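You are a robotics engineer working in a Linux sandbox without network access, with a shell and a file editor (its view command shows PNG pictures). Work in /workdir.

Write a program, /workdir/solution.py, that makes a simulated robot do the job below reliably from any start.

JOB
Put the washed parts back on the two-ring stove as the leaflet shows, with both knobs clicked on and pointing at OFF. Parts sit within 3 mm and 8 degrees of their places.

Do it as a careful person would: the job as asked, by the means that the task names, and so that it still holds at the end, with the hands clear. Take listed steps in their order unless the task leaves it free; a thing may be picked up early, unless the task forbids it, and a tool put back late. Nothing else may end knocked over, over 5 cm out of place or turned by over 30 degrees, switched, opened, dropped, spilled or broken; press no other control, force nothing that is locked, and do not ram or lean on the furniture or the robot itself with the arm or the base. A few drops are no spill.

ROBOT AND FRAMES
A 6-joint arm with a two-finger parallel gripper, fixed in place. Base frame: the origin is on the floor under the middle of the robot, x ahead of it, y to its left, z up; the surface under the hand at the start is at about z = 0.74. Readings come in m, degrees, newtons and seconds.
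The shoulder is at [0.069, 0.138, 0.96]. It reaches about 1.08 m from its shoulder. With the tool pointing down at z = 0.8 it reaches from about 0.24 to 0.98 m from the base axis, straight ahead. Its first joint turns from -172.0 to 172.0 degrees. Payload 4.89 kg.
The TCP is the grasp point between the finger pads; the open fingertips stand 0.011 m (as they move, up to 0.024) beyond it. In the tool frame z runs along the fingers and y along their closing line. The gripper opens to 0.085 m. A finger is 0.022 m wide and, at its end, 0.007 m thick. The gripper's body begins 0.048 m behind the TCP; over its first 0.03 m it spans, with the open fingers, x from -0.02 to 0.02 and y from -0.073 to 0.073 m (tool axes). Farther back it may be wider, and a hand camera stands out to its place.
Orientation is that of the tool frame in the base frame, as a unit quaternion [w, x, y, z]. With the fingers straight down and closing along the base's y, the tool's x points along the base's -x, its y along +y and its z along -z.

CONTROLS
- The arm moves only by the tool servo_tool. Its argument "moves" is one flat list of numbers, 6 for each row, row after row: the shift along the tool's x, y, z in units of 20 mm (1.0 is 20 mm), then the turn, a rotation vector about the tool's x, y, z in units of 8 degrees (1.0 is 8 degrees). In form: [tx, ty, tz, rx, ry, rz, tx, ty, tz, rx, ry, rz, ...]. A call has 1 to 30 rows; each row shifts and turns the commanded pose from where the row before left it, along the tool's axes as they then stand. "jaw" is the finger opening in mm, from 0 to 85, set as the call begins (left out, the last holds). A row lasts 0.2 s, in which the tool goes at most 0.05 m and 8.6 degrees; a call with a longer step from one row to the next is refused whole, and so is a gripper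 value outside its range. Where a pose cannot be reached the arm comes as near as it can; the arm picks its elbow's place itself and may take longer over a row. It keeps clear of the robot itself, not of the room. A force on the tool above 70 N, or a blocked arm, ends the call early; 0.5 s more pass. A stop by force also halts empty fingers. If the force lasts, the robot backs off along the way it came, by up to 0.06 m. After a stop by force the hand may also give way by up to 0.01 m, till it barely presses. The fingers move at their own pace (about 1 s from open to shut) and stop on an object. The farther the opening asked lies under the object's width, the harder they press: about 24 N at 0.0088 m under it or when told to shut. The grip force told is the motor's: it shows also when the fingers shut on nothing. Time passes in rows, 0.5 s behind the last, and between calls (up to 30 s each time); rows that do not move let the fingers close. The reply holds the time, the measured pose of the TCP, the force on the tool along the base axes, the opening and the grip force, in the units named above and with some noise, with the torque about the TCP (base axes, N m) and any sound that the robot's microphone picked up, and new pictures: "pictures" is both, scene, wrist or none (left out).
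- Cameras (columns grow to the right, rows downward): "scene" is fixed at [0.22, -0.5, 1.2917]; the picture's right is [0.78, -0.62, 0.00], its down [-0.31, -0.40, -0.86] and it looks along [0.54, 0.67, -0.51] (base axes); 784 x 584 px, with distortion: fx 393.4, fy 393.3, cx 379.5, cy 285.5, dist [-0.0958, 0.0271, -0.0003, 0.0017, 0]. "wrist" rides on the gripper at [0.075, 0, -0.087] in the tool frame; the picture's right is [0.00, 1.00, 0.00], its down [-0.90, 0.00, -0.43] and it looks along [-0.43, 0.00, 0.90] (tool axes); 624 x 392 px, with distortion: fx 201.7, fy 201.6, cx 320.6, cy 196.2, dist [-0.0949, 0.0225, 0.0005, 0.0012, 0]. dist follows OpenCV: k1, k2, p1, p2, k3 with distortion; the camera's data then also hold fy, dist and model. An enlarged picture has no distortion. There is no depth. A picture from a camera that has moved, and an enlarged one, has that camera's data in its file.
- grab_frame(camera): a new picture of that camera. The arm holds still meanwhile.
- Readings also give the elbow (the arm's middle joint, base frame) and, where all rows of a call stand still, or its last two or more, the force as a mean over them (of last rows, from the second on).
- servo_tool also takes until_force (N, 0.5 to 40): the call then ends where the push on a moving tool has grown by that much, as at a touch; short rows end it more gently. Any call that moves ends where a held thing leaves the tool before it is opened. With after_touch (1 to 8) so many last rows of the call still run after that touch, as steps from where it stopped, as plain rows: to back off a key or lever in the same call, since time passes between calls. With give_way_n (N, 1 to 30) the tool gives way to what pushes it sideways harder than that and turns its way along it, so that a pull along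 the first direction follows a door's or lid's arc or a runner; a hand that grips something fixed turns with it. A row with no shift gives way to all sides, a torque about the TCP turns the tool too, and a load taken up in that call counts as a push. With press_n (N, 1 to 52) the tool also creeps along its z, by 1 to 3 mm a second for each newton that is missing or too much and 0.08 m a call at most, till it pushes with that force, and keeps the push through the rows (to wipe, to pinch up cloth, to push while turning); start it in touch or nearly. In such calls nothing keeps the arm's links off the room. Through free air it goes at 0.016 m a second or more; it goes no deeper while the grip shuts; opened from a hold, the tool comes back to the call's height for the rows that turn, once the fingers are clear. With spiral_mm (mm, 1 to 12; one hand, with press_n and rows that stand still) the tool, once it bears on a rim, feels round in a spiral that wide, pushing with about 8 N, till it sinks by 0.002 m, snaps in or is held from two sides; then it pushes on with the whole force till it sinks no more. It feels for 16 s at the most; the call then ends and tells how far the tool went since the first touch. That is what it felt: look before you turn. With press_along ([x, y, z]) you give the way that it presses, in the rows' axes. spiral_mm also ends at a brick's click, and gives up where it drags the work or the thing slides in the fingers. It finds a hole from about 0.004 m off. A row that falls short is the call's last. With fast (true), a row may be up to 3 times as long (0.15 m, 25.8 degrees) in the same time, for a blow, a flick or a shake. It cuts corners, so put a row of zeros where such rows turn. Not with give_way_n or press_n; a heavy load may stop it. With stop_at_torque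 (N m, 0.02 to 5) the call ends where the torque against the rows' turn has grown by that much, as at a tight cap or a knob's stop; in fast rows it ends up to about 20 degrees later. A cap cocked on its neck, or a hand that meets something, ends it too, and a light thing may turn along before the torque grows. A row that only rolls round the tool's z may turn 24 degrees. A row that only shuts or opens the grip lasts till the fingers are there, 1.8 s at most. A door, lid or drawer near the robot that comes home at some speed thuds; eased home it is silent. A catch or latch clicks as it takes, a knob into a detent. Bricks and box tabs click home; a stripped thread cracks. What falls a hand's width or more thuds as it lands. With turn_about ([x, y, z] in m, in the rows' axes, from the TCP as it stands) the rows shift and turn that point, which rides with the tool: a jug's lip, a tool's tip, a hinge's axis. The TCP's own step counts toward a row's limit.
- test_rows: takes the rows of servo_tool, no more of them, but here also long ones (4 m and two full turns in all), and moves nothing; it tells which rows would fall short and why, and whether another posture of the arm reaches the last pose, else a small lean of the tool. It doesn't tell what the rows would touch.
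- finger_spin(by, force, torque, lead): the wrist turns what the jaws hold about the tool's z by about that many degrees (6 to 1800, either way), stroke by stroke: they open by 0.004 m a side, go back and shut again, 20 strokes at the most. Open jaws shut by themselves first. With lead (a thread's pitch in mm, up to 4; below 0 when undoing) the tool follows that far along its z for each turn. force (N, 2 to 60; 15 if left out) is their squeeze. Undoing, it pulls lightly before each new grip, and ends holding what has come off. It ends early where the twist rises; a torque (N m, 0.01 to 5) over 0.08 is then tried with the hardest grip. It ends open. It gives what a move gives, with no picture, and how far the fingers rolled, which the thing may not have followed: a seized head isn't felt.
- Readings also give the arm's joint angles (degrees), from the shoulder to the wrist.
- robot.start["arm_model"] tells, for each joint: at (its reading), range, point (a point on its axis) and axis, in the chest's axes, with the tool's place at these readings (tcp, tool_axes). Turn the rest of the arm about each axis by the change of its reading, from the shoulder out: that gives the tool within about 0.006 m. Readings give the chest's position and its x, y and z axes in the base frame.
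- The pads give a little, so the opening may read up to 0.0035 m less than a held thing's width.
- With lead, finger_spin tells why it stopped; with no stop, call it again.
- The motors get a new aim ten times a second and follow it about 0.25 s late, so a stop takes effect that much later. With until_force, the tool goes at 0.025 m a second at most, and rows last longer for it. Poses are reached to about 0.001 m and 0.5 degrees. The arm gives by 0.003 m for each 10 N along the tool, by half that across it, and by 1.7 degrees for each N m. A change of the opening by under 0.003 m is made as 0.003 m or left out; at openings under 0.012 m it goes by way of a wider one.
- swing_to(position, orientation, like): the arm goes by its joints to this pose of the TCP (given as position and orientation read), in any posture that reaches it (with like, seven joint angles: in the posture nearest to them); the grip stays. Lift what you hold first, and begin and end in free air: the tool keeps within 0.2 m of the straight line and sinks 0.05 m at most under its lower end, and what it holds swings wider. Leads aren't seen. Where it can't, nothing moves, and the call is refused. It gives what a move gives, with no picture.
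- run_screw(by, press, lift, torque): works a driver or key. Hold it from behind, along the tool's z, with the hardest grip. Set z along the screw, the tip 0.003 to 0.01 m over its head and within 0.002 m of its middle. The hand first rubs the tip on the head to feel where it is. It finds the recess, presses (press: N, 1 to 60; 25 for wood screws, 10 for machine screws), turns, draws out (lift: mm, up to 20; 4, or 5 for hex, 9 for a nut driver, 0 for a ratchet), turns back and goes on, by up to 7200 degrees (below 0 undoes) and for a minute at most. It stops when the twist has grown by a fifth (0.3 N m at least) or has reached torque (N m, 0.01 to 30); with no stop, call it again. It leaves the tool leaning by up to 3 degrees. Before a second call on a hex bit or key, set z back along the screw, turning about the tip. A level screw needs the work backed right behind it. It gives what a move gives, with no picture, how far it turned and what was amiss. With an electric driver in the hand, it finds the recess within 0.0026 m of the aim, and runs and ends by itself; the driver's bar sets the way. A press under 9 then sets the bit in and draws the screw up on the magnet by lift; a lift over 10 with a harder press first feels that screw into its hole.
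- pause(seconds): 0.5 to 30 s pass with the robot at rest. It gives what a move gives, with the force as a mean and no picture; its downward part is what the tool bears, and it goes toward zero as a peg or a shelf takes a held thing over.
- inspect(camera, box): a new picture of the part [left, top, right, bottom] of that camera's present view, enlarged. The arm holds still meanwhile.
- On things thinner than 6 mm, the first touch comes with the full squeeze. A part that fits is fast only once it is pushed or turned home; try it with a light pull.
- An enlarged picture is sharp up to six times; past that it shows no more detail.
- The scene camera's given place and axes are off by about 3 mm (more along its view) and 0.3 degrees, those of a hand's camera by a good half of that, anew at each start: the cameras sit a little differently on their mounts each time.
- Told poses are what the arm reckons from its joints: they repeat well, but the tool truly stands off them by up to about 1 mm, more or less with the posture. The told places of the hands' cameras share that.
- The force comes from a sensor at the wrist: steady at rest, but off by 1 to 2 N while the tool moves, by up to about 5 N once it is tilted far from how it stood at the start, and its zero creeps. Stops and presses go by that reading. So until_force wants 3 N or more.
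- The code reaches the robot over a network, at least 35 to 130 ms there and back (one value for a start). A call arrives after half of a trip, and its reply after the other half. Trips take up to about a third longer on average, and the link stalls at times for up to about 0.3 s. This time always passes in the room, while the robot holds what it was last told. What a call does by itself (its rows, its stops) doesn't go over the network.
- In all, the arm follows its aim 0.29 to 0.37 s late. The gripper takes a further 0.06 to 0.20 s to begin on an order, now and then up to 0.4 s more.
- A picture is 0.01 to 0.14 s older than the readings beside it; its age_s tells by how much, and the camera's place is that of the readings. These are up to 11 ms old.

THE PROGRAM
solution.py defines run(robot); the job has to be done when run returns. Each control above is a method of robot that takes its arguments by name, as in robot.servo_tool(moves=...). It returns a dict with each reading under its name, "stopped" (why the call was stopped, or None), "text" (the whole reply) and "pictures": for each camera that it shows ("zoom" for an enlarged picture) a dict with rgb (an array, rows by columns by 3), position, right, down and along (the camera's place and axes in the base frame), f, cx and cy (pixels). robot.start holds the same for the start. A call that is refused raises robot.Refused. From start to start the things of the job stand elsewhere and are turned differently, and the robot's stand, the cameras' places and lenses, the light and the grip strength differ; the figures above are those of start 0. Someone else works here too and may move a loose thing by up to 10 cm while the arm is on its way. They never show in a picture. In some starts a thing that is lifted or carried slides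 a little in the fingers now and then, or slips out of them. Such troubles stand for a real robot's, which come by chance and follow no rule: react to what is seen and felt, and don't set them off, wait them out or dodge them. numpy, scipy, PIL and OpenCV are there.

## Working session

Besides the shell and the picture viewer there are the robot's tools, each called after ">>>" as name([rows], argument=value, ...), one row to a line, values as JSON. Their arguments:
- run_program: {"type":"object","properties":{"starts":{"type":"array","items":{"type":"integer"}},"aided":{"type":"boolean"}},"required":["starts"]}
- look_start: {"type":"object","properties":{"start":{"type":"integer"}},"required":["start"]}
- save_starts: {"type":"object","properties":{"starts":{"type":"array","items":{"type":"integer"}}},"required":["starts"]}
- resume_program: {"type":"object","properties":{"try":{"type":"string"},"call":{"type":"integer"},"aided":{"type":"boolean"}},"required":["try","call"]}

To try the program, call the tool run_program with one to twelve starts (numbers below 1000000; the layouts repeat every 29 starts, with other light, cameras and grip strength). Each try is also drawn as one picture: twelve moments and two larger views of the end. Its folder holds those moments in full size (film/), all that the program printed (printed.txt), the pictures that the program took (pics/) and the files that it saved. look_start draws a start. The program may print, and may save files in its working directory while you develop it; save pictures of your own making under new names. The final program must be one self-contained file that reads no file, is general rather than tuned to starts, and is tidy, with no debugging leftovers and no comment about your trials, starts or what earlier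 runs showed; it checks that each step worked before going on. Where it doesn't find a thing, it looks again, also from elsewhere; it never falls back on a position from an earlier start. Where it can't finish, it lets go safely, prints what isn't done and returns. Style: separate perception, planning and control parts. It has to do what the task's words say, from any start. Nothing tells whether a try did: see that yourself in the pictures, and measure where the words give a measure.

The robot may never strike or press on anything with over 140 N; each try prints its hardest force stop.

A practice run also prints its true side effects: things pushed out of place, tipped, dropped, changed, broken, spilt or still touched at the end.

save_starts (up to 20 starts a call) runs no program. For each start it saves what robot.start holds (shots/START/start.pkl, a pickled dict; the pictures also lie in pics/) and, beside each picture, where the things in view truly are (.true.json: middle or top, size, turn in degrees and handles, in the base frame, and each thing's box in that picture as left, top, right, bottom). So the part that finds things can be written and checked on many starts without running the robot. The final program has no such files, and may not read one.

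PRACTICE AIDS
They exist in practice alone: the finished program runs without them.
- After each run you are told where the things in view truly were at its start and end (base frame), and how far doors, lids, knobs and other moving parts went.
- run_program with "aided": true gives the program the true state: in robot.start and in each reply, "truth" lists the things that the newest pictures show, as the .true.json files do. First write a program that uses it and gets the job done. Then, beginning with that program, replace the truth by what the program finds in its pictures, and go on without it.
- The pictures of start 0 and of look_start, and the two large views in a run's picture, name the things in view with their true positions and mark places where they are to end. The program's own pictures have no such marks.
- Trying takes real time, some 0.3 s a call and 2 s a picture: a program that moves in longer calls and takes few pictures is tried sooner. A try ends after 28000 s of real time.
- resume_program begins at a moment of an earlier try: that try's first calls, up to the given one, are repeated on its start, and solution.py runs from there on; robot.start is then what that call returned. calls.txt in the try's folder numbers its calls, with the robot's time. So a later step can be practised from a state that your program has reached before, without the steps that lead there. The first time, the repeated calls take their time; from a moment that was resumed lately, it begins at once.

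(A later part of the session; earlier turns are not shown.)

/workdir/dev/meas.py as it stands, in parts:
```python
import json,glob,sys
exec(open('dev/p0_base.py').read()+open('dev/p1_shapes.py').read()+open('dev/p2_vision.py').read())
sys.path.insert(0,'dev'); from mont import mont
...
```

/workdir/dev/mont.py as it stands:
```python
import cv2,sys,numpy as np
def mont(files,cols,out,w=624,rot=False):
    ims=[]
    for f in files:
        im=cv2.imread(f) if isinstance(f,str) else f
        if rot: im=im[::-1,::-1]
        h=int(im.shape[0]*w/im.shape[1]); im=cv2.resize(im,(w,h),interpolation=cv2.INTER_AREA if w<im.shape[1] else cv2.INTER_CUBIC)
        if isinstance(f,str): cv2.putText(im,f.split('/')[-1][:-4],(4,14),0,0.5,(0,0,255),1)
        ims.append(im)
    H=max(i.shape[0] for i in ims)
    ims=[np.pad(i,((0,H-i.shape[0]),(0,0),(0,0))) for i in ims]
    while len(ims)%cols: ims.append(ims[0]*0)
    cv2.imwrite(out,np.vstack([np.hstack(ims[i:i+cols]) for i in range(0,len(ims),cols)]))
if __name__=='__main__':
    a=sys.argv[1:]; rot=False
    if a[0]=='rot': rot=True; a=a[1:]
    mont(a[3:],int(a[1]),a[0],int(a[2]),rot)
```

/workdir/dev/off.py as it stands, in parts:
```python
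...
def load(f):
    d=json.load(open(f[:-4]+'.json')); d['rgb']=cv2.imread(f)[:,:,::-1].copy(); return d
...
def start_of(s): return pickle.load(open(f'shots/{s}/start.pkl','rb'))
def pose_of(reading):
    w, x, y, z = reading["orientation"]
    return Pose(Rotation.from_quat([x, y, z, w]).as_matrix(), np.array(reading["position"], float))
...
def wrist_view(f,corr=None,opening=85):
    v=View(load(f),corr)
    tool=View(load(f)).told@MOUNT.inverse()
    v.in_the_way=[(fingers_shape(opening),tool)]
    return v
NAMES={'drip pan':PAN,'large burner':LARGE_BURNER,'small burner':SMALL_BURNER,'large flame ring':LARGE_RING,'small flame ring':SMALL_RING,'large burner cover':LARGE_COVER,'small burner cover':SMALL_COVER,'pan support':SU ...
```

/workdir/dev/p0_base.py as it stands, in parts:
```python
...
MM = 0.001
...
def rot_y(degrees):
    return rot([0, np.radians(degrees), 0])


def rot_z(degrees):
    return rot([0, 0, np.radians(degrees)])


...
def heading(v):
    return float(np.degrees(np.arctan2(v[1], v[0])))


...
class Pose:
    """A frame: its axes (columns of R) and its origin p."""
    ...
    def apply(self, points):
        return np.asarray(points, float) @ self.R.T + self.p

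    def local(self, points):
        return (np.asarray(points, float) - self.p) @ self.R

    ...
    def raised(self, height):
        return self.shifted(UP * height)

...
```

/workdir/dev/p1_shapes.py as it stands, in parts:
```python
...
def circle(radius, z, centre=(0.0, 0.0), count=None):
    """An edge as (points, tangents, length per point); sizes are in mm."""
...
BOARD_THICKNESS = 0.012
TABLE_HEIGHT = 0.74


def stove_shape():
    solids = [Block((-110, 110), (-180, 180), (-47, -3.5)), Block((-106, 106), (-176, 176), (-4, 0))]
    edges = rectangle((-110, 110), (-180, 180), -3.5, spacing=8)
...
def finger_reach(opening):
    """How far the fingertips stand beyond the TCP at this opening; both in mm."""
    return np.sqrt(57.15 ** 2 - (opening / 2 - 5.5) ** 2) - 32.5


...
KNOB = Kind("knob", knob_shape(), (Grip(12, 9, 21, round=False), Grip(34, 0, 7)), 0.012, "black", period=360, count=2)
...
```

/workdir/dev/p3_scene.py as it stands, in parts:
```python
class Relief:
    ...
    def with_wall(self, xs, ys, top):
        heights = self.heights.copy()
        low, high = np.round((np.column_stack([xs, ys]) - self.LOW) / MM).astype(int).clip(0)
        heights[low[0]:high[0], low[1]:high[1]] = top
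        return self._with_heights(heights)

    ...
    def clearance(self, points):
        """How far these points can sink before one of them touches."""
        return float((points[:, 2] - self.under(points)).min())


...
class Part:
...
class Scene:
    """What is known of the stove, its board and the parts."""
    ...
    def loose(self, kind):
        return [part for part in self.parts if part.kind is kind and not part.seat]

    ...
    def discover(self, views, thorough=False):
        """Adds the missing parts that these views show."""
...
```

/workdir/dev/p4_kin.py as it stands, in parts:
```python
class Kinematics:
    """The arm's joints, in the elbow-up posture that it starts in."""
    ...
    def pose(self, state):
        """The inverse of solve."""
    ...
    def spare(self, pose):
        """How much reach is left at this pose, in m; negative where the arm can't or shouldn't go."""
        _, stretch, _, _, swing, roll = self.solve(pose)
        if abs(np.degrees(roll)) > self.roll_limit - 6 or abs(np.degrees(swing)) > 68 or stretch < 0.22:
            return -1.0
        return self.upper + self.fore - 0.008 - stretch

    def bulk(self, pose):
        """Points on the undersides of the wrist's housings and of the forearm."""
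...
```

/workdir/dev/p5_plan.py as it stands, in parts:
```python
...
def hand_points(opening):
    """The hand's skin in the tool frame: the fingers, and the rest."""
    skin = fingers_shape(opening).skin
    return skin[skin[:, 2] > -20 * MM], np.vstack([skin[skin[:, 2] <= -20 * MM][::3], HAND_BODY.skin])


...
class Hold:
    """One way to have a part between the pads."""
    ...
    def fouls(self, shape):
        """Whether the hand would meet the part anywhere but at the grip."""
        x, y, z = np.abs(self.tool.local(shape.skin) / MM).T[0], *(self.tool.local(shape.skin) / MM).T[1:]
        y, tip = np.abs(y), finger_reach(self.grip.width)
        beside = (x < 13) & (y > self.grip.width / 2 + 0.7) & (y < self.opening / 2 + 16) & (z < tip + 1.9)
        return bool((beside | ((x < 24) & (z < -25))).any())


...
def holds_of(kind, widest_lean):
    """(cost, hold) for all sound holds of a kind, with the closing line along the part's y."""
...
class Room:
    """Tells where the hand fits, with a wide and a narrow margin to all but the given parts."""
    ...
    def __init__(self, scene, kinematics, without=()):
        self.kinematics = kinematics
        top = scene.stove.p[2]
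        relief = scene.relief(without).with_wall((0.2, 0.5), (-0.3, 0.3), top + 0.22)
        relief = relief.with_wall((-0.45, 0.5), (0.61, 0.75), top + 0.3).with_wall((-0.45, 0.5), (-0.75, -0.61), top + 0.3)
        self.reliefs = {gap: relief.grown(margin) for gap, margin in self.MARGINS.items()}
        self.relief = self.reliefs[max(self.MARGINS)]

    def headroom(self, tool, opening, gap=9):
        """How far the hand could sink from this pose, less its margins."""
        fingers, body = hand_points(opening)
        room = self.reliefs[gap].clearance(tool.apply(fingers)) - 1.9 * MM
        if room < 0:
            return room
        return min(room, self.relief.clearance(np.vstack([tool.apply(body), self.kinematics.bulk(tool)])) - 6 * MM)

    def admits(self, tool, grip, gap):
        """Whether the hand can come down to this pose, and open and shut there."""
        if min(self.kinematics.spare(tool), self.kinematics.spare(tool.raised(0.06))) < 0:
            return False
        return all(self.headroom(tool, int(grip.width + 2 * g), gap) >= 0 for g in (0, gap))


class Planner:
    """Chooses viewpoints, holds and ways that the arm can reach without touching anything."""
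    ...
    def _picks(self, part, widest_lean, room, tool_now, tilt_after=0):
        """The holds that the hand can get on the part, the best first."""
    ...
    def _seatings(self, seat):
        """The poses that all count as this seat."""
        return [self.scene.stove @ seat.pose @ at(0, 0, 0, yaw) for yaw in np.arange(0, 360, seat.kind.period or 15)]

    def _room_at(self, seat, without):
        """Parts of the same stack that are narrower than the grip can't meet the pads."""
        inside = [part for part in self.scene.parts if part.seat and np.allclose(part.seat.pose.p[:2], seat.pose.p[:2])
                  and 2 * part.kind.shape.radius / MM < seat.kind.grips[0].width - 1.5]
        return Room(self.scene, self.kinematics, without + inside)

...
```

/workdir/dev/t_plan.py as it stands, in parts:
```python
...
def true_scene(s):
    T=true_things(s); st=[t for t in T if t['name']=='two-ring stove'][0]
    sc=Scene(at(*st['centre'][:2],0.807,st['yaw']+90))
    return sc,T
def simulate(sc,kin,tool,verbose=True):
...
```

```bash
cd /workdir && python3 - <<'E'
s=open('dev/p4_kin.py').read()
s='''

HOUSING = np.vstack([circle(58 * np.sin(a), -58 * np.cos(a), count=int(22 * np.sin(a)) + 1)[0]
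                     for a in np.radians([0, 20, 40, 65, 90])])


'''+s.lstrip()
open('dev/p4_kin.py','w').write(s)
E
python3 dev/t_plan.py 1 0 5 & python3 dev/t_plan.py 6 11 17 > /tmp/o2; wait; cat /tmp/o2
```

```text
1 left knob(t0) l0 d6.0 a0 g5 st0 0.3s | right knob(t0) l0 d6.0 a0 g5 st0 0.2s | left drip pan(t0) l0 d2.0 a0 g5 st0 0.1s | right drip pan(t0) l0 d2.0 a0 g5 st0 0.0s | left large burner(t0) l0 d10.0 a0 g9 st0 0.2s | right small burner(t0) l0 d8.0 a0 g9 st0 0.2s | left large flame ring(t14) l0 d4.5 a0 g9 st14 0.3s | right small flame ring(t0) l0 d4.5 a0 g9 st0 0.2s | left large cover(t0) l0 d6.75 a0 g9 st0 0.2s | right small cover(t0) l0 d6.75 a0 g9 st0 0.2s | left pan support(t0) l0 d6.0 a0 g9 st0 0.2s | right pan support(t0) l0 d6.0 a0 g9 st0 0.1s | right trivet(t0) l0 d8.0 a0 g9 st0 0.2s
0 left knob(t0) l0 d6.0 a0 g5 st0 0.1s | right knob(t0) l0 d6.0 a0 g5 st0 0.1s | left drip pan(t0) l0 d2.0 a0 g5 st0 0.0s | right drip pan(t0) l0 d2.0 a0 g5 st0 0.0s | left large burner(t0) l-10 d6.0 a0 g9 st10 0.1s | right small flame ring(t33) l-20 d0.5 a0 g9 st13 0.5s
5 left knob(t0) l0 d6.0 a0 g5 st0 0.2s | right knob(t0) l0 d6.0 a0 g5 st0 0.1s | left drip pan(t0) l0 d2.0 a0 g5 st0 0.0s | right drip pan(t0) l0 d2.0 a0 g5 st0 0.0s | left large burner(t44) l-50 d10.0 a0 g9 st13 0.1s | right small flame ring(t21) l-10 d2.5 a0 g9 st12 0.4s | left pan support(t0) l-10 d4.0 a0 g9 st10 0.1s
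6 left knob(t0) l0 d6.0 a0 g5 st0 0.3s | right knob(t0) l0 d6.0 a0 g5 st0 0.2s | left drip pan(t0) l0 d2.0 a0 g5 st0 0.1s | right drip pan(t0) l0 d2.0 a0 g5 st0 0.0s | left large burner(t0) l-10 d10.0 a0 g9 st10 0.2s | right small burner(t57) l-60 d10.0 a0 g9 st3 4.7s STAGE | -> [-0.12 -0.29 -0.05] t10 st50
11 left knob(t0) l0 d1.0 a0 g5 st0 0.2s | right knob(t0) l0 d6.0 a0 g5 st0 0.1s | left drip pan(t0) l0 d2.0 a0 g5 st0 0.0s | right drip pan(t0) l0 d2.0 a0 g5 st0 0.0s | left large burner(t43) l-70 d4.0 a0 g9 st36 0.3s STAGE | -> [-0.13 -0.29 -0.05] t20 st50 | left large burner(t20) l-10 d10.0 a0 g9 st10 0.1s | left large flame ring(t27) l-30 d0.5 a4 g9 st3 0.6s | right small flame ring(t24) l-20 d0.5 a0 g9 st4 0.8s | left pan support(t0) l-20 d2.0 a0 g9 st20 0.1s
17 left knob(t0) l0 d6.0 a0 g5 st0 0.2s | right knob(t0) l0 d6.0 a0 g5 st0 0.2s | left drip pan(t0) l0 d2.0 a0 g5 st0 0.0s | right drip pan(t0) l0 d2.0 a0 g5 st0 0.0s | right small burner(t180) l-130 d5.0 a-4 g9 st50 0.4s STAGE | -> [-0.08 -0.28 -0.04] t80 st50 | right small burner(t80) l-40 d4.0 a4 g9 st40 0.3s | right small flame ring(t27) l-20 d0.5 a0 g9 st7 0.6s | left pan support(t0) l-10 d4.0 a0 g9 st10 0.1s
```

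```bash
cd /workdir && python3 - <<'E'
s=open('dev/p5_plan.py').read()
s=s.replace("""        return all(self.headroom(tool, int(grip.width + 2 * g), gap) >= 0 for g in (0, gap))
""","""        return self.headroom(tool, int(grip.width + 2 * gap), gap) >= 0 and self.headroom(tool, int(grip.width), 5) >= 0
""")
s=s.replace("""        x, y, z = np.abs(self.tool.local(shape.skin) / MM).T[0], *(self.tool.local(shape.skin) / MM).T[1:]
        y, tip = np.abs(y), finger_reach(self.grip.width)
""","""        x, y, z = self.tool.local(shape.skin).T / MM
        x, y, tip = np.abs(x), np.abs(y), finger_reach(self.grip.width)
""")
open('dev/p5_plan.py','w').write(s)
E
cat > /tmp/d.py <<'E'
__name__='x'
exec(open('dev/t_plan.py').read())
s=6
F=sorted(glob.glob(f'runs/011_start{s}/pics/*.png'))
S,c=(Pose(*x) for x in pickle.load(open(f'/tmp/cal{s}.pkl','rb')))
sc=Scene(S); sc.discover([wrist_view(f,c) for f in F[6:11]])
st=start_of(s); kin=Kinematics(st); pl=Planner(sc,kin)
part=sc.loose(SMALL_BURNER)[0]; print(sc.stove.local(part.middle),part.pose.axis)
for p,seat in zip(sc.loose(PAN),SEATS[2:4]): p.pose=sc.stove@seat.pose; p.seat=seat
here=Room(sc,kin,[part]); there=pl._room_at(SEATS[5],[part])
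seen=set()
for h,tool,w in pl._picks(part,50,here,pose_of(st)):
    k=(h.lean,)
    ok=any(there.admits(pose @ h.tool, h.grip, h.gap) for pose in pl._seatings(SEATS[5]))
    if k not in seen or ok: print(h.lean,h.depth,h.aside,h.gap,round(180-tool.tilt),ok)
    seen.add(k)
    if ok: break
for l in (-10,-20,-30,-40,-50):
    print(l,[(h.depth,h.aside,h.gap) for _,h in holds_of(SMALL_BURNER,50) if h.lean==l and h.gap==5 and any(there.admits(pose @ h.tool, h.grip, h.gap) for pose in pl._seatings(SEATS[5]))][:6])
E
python3 /tmp/d.py
```

```text
[-0.0721566  -0.45756521 -0.04857184] [ 0.08333657 -0.83356723  0.54609587]
-10 [(np.float64(8.0), 4, 5), (np.float64(7.0), 0, 5), (np.float64(7.0), 4, 5), (np.float64(7.0), -4, 5), (np.float64(6.0), 0, 5), (np.float64(6.0), 4, 5)]
-20 [(np.float64(7.0), 0, 5), (np.float64(7.0), 4, 5), (np.float64(6.0), 0, 5), (np.float64(6.0), 4, 5), (np.float64(6.0), -4, 5), (np.float64(5.0), 0, 5)]
-30 [(np.float64(6.0), 0, 5), (np.float64(6.0), 4, 5), (np.float64(6.0), -4, 5), (np.float64(5.0), 0, 5), (np.float64(5.0), 4, 5), (np.float64(5.0), -4, 5)]
-40 [(np.float64(6.0), 4, 5), (np.float64(5.0), 4, 5), (np.float64(4.0), 4, 5), (np.float64(3.0), 4, 5), (np.float64(3.0), -4, 5), (np.float64(2.0), 0, 5)]
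-50 [(np.float64(5.0), 4, 5), (np.float64(4.0), 4, 5), (np.float64(3.0), 4, 5), (np.float64(2.0), 4, 5), (np.float64(1.0), 0, 5), (np.float64(1.0), 4, 5)]
```

```bash
cd /workdir && python3 - <<'E'
s=open('dev/p5_plan.py').read()
a=s.index("        top = scene.stove.p[2]\n"); b=s.index("        self.reliefs = {")
s=s[:a]+"""        relief = scene.relief(without)
        for xs, ys, height in (LEAFLET_ZONE, COUNTER_ZONE):
            relief = relief.with_wall(xs, ys, scene.stove.p[2] + height)
"""+s[b:]
open('dev/p5_plan.py','w').write(s)
s=open('dev/p1_shapes.py').read()
s=s.replace("TABLE_HEIGHT = 0.74\n","""TABLE_HEIGHT = 0.74
# Where the hand keeps out, as x span, y span and height in m.
LEAFLET_ZONE = ((0.2, 0.5), (-0.3, 0.3), 0.22)
COUNTER_ZONE = ((-0.45, 0.5), (0.61, 0.75), 0.3)
""")
open('dev/p1_shapes.py','w').write(s)
E
cat > dev/t_plan2.py <<'E'
__name__='x'
exec(open('dev/t_plan.py').read())
for s in map(int,sys.argv[1:]):
    sc,T=true_scene(s); st=start_of(s)
    for t in T:
        if t['name'] in NAMES:
            K=NAMES[t['name']]; C=np.array(t['centre'])
            yaw=t['yaw']+(90 if K is KNOB else 45)
            R=rot_z(yaw)
            if t['tilt']:
                d=sc.stove.local(C); az=heading([0,d[1]]) if abs(d[1])>0.42 else 180
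                R=rot_z(az)@rot_y(t['tilt'])
            sc.parts.append(Part(K,Pose(R,C-R@K.shape.middle),[]))
            p=sc.parts[-1]
            if not t['tilt']: p.pose=p.pose.raised((0.752 if p.pose.p[2]>0.746 else 0.74)-p.pose.p[2])
    print(s,' | '.join(simulate(sc,Kinematics(st),pose_of(st),False)).replace('flame ','').replace('left ','').replace('right ',''),flush=True)
E
python3 dev/t_plan2.py $(seq 0 14) > /tmp/o1 & python3 dev/t_plan2.py $(seq 15 28) > /tmp/o2; wait; cat /tmp/o1 /tmp/o2 | sed 's/ [0-9]\.[0-9]s//g; s/ a0//g; s/ g9//g'
```

```text
0 drip pan(t0) l0 d2.0 g5 st0 | drip pan(t0) l0 d2.0 g5 st0 | large burner(t2) l-10 d6.0 st9
1 drip pan(t0) l0 d2.0 g5 st0 | drip pan(t0) l0 d2.0 g5 st0
2 knob(t0) l-10 d1.0 st10 | drip pan(t0) l0 d2.0 g5 st0 | drip pan(t0) l0 d2.0 g5 st0 | pan support(t0) l10 d6.0 st10
3 drip pan(t0) l0 d2.0 g5 st0 | drip pan(t0) l0 d2.0 g5 st0
4 drip pan(t0) l0 d2.0 g5 st0 | drip pan(t0) l0 d2.0 g5 st0
5 drip pan(t0) l0 d2.0 g5 st0 | drip pan(t0) l0 d2.0 g5 st0 | large burner(t43) l-50 d10.0 st13 | pan support(t0) l-10 d4.0 st10
6 drip pan(t0) l0 d2.0 g5 st0 | drip pan(t0) l0 d2.0 g5 st0 | large burner(t0) l-10 d10.0 st10 | small burner(t56) l-20 d7.0 st36
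7 drip pan(t0) l0 d2.0 g5 st0 | drip pan(t0) l0 d2.0 g5 st0 | large burner(t2) l-10 d6.0 st9 | small burner(t56) l-20 d7.0 st36
8 drip pan(t0) l0 d2.0 g5 st0 | drip pan(t0) l0 d2.0 g5 st0 | large burner(t1) l20 d10.0 st19
9 drip pan(t0) l0 d2.0 g5 st0 | drip pan(t0) l0 d2.0 g5 st0 | large burner(t0) l-10 d10.0 st10 | pan support(t0) l-20 d2.0 st20
10 drip pan(t0) l0 d2.0 g5 st0 | drip pan(t0) l0 d2.0 g5 st0 | small burner(t56) l-20 d7.0 st36
11 knob(t0) l0 d1.0 g5 st0 | drip pan(t0) l0 d2.0 g5 st0 | drip pan(t0) l0 d2.0 g5 st0 | large burner(t43) l-70 d4.0 st36 STAGE | -> [-0.13 -0.28 -0.05] t20 st50 | large burner(t20) l-10 d10.0 st10 | large ring(t26) l-30 d-0.5 st4 | pan support(t0) l-20 d2.0 st20
12 drip pan(t0) l0 d2.0 g5 st0 | drip pan(t0) l0 d2.0 g5 st0 | large burner(t0) l-10 d10.0 st10 | pan support(t0) l20 d6.0 st20
13 drip pan(t0) l0 d2.0 g5 st0 | drip pan(t0) l0 d2.0 g5 st0 | large burner(t0) l-20 d10.0 a-4 st20 | large ring(t22) l-10 d2.5 st13
14 drip pan(t0) l0 d2.0 g5 st0 | drip pan(t0) l0 d2.0 g5 st0 | large burner(t1) l-20 d2.0 a-4 st19
15 knob(t0) l10 d3.0 st10 | drip pan(t0) l0 d2.0 g5 st0 | drip pan(t0) l0 d2.0 g5 st0 | large burner(t0) l-20 d10.0 st20 | pan support(t0) l-10 d4.0 st10
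16 drip pan(t0) l0 d2.0 g5 st0 | drip pan(t0) l0 d2.0 g5 st0
17 drip pan(t0) l0 d2.0 g5 st0 | drip pan(t0) l0 d2.0 g5 st0 | small burner(t180) l-130 d5.0 a-4 st50 STAGE | -> [-0.08 -0.28 -0.04] t80 st50 | small burner(t80) l-30 d6.0 a-4 st50 | pan support(t0) l-10 d4.0 st10
18 drip pan(t0) l0 d2.0 g5 st0 | drip pan(t0) l0 d2.0 g5 st0 | large burner(t2) l-30 d8.0 a4 st28 | large ring(t22) l-20 d1.5 st2 | pan support(t0) l-30 d3.0 a4 st30
19 drip pan(t0) l0 d2.0 g5 st0 | drip pan(t0) l0 d2.0 g5 st0
20 drip pan(t0) l0 d2.0 g5 st0 | drip pan(t0) l0 d2.0 g5 st0 | pan support(t0) l20 d6.0 st20
21 drip pan(t0) l0 d2.0 g5 st0 | drip pan(t0) l0 d2.0 g5 st0 | large burner(t0) l-10 d10.0 st10
22 drip pan(t0) l0 d2.0 g5 st0 | drip pan(t0) l0 d2.0 g5 st0 | large burner(t0) l-10 d10.0 st10
23 knob(t0) l-10 d3.0 st10 | drip pan(t0) l0 d2.0 g5 st0 | drip pan(t0) l0 d2.0 g5 st0 | large burner(t1) l-10 d10.0 st9 | small burner(t56) l-20 d7.0 st36
24 drip pan(t0) l0 d2.0 g5 st0 | drip pan(t0) l0 d2.0 g5 st0 | pan support(t0) l-30 d3.0 a4 st30
25 drip pan(t0) l0 d2.0 g5 st0 | drip pan(t0) l0 d2.0 g5 st0 | large burner(t43) l30 d10.0 st16
26 knob(t0) l0 d6.0 a-4 st0 | drip pan(t0) l0 d2.0 g5 st0 | drip pan(t0) l0 d2.0 g5 st0 | large burner(t0) l-10 d10.0 st10 | small burner(t56) l-20 d7.0 st36 | pan support(t0) l10 d6.0 st10
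27 drip pan(t0) l0 d2.0 g5 st0 | drip pan(t0) l0 d2.0 g5 st0 | large burner(t3) l-40 d5.0 a4 st39 | large ring(t20) l-20 d0.5 st0 | pan support(t0) l-30 d3.0 a4 st30
28 drip pan(t0) l0 d2.0 g5 st0 | drip pan(t0) l0 d2.0 g5 st0 | large burner NO PICK | pan support(t0) l-30 d3.0 a4 st30
```

```bash
cd /workdir && python3 - <<'E'
s=open('dev/p5_plan.py').read()
s=s.replace("""        beside = (x < 13) & (y > self.grip.width / 2 + 0.7) & (y < self.opening / 2 + 16) & (z < tip + 1.9)
        return bool((beside | ((x < 24) & (z < -25))).any())
""","""        pads = (y < self.opening / 2 + 10) & (z < tip + 1.9)
        knuckles = (y < self.opening / 2 + 17) & (z < tip - 4)
        return bool((((x < 13) & (y > self.grip.width / 2 + 0.7) & (pads | knuckles)) | ((x < 24) & (z < -25))).any())
""")
open('dev/p5_plan.py','w').write(s)
E
cat > /tmp/d.py <<'E'
__name__='x'
exec(open('dev/t_plan.py').read())
for s in (28,27,18,11,14,13):
    sc,T=true_scene(s); st=start_of(s); kin=Kinematics(st)
    t=[t for t in T if t['name']=='large burner'][0]
    print(s,t['centre'],np.round(sc.stove.local(t['centre']),3),np.round(np.linalg.norm((t['centre']-kin.base)[:2]),3),[np.round(sc.stove.local(t['centre']),3) for t in T if t['name']=='pan support'][0])
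    if s!=28: continue
    C=np.array(t['centre']); P=Pose(np.eye(3),C-LARGE_BURNER.shape.middle); az=heading(C-kin.base)
    for lean in (30,40,50,60):
        row=[]
        for d in range(-40,41,10):
            h=Hold(LARGE_BURNER.grips[0],az+d,-lean,8,0,9); h2=Hold(LARGE_BURNER.grips[0],az+d+180,lean,8,0,9)
            row.append('%d/%d/%d'%(kin.spare(P@h.tool)*1000,kin.spare((P@h.tool).raised(0.06))*1000,kin.spare(P@h2.tool)*1000))
        print(lean,row)
E
python3 /tmp/d.py; python3 dev/mont.py /tmp/a.png 2 784 shots/28/pics/000_scene.png shots/27/pics/000_scene.png
```

```text
28 [0.826, 0.733, 0.756] [ 0.001  0.453 -0.051] 1.06 [ 0.03   0.295 -0.026]
30 ['-57/-58/-57', '-45/-45/-45', '-36/-36/-36', '-30/-30/-1000', '-28/-28/-1000', '-29/-29/-29', '-34/-34/-34', '-42/-43/-42', '-53/-54/-53']
40 ['-41/-38/-41', '-26/-23/-26', '-14/-11/-14', '-7/-4/-1000', '-3/0/-1000', '-4/-2/-4', '-10/-8/-10', '-20/-18/-20', '-33/-32/-33']
50 ['-33/-28/-33', '-16/-10/-16', '-2/3/-1000', '6/12/-1000', '10/16/-1000', '9/15/9', '3/8/3', '-7/-2/-7', '-22/-18/-22']
60 ['-37/-28/-37', '-17/-8/-17', '-1/8/-1000', '9/19/-1000', '14/23/-1000', '12/22/12', '5/14/5', '-7/1/-7', '-22/-14/-22']
27 [0.792, 0.732, 0.756] [-0.033  0.452 -0.051] 1.035 [ 0.022  0.303 -0.026]
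18 [0.753, 0.734, 0.756] [-0.072  0.454 -0.051] 1.009 [ 0.03   0.295 -0.026]
11 [0.793, 0.746, 0.759] [ 0.018  0.466 -0.048] 1.046 [ 0.03   0.295 -0.026]
14 [0.785, 0.688, 0.756] [ 0.01   0.458 -0.051] 1.0 [ 0.049  0.295 -0.026]
13 [0.846, 0.614, 0.768] [ 0.021  0.434 -0.039] 0.997 [ 0.03   0.295 -0.026]
```

View /tmp/a.png

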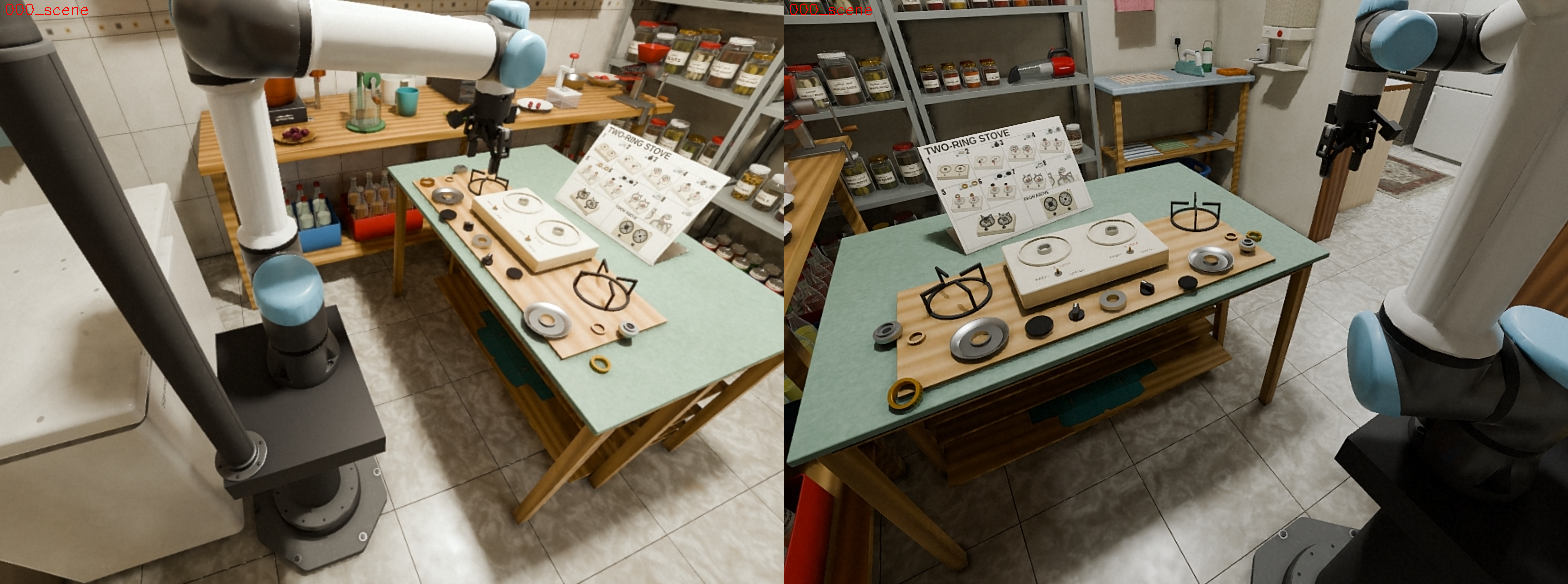

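```bash
cd /workdir && cat > /tmp/d.py <<'E'
__name__='x'
exec(open('dev/t_plan.py').read())
s=28
sc,T=true_scene(s); st=start_of(s); kin=Kinematics(st)
for t in T:
    if t['name'] in NAMES:
        K=NAMES[t['name']]; C=np.array(t['centre']); R=rot_z(t['yaw']+(90 if K is KNOB else 45))
        sc.parts.append(Part(K,Pose(R,C-R@K.shape.middle),[]))
for p,seat in zip(sc.loose(PAN),SEATS[2:4]): p.pose=sc.stove@seat.pose; p.seat=seat
part=sc.loose(LARGE_BURNER)[0]; az=heading(part.middle-kin.base); sup=max(sc.loose(SUPPORT),key=lambda p:p.pose.p[1])
print(sup.pose.p,heading(sup.pose.R[:,0]))
for wo in ([part],[part,sup]):
  room=Room(sc,kin,wo)
  for lean in (40,45,50,55):
    for d,sg in ((0,1),(10,1),(20,1),(10,-1),(20,-1)):
        best=None
        for depth in (3,5,7):
          for aside in (-7,-4,0,4,7):
            h=Hold(LARGE_BURNER.grips[0],az+d+(0 if sg>0 else 180)-heading(part.pose.R[:,0]),-lean*sg,depth,aside,5); tool=part.pose@h.tool
            if h.touch<4.4: continue
            f,b=hand_points(h.opening)
            r=(room.reliefs[5].clearance(tool.apply(f))*1000,room.relief.clearance(tool.apply(b))*1000,room.relief.clearance(kin.bulk(tool))*1000,kin.spare(tool)*1000)
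            m=min(r[0]-1.9,r[1]-6,r[2]-6,r[3]+5)
            if best is None or m>best[0]: best=(m,depth,aside,np.round(r))
        if best[0]>-8: print(len(wo),lean,d,sg,best[1:])
E
python3 /tmp/d.py
```

```text
[0.855  0.575  0.7516] -56.0
1 40 0 1 (3, 4, array([ 4.,  8., 37., -3.]))
1 40 10 1 (3, 4, array([ 4., 24., 35., -4.]))
1 40 20 1 (3, 0, array([ 1., 13., 37., -7.]))
1 40 10 -1 (3, -4, array([ 4., 31., 35., -4.]))
1 40 20 -1 (3, 0, array([ 1., 11., 37., -7.]))
1 45 0 1 (5, 7, array([ 4.,  2., 12.,  3.]))
1 45 10 1 (3, 7, array([ 6., 15., 16.,  3.]))
1 45 20 1 (3, 7, array([ 6.,  9., 20., -3.]))
1 45 10 -1 (3, -7, array([ 6., 30., 16.,  3.]))
1 45 20 -1 (3, -7, array([ 6.,  8., 20., -3.]))
2 40 0 1 (3, 4, array([ 4., 24., 37., -3.]))
2 40 10 1 (3, 4, array([ 4., 24., 35., -4.]))
2 40 20 1 (3, 0, array([ 1., 21., 37., -7.]))
2 40 10 -1 (3, -4, array([ 4., 31., 35., -4.]))
2 40 20 -1 (3, 0, array([ 1., 29., 37., -7.]))
2 45 0 1 (3, 7, array([ 6., 15., 14.,  4.]))
2 45 10 1 (3, 7, array([ 6., 15., 16.,  3.]))
2 45 20 1 (3, 7, array([ 6., 15., 20., -3.]))
2 45 10 -1 (3, -7, array([ 6., 30., 16.,  3.]))
2 45 20 -1 (3, -7, array([ 6., 30., 20., -3.]))
```

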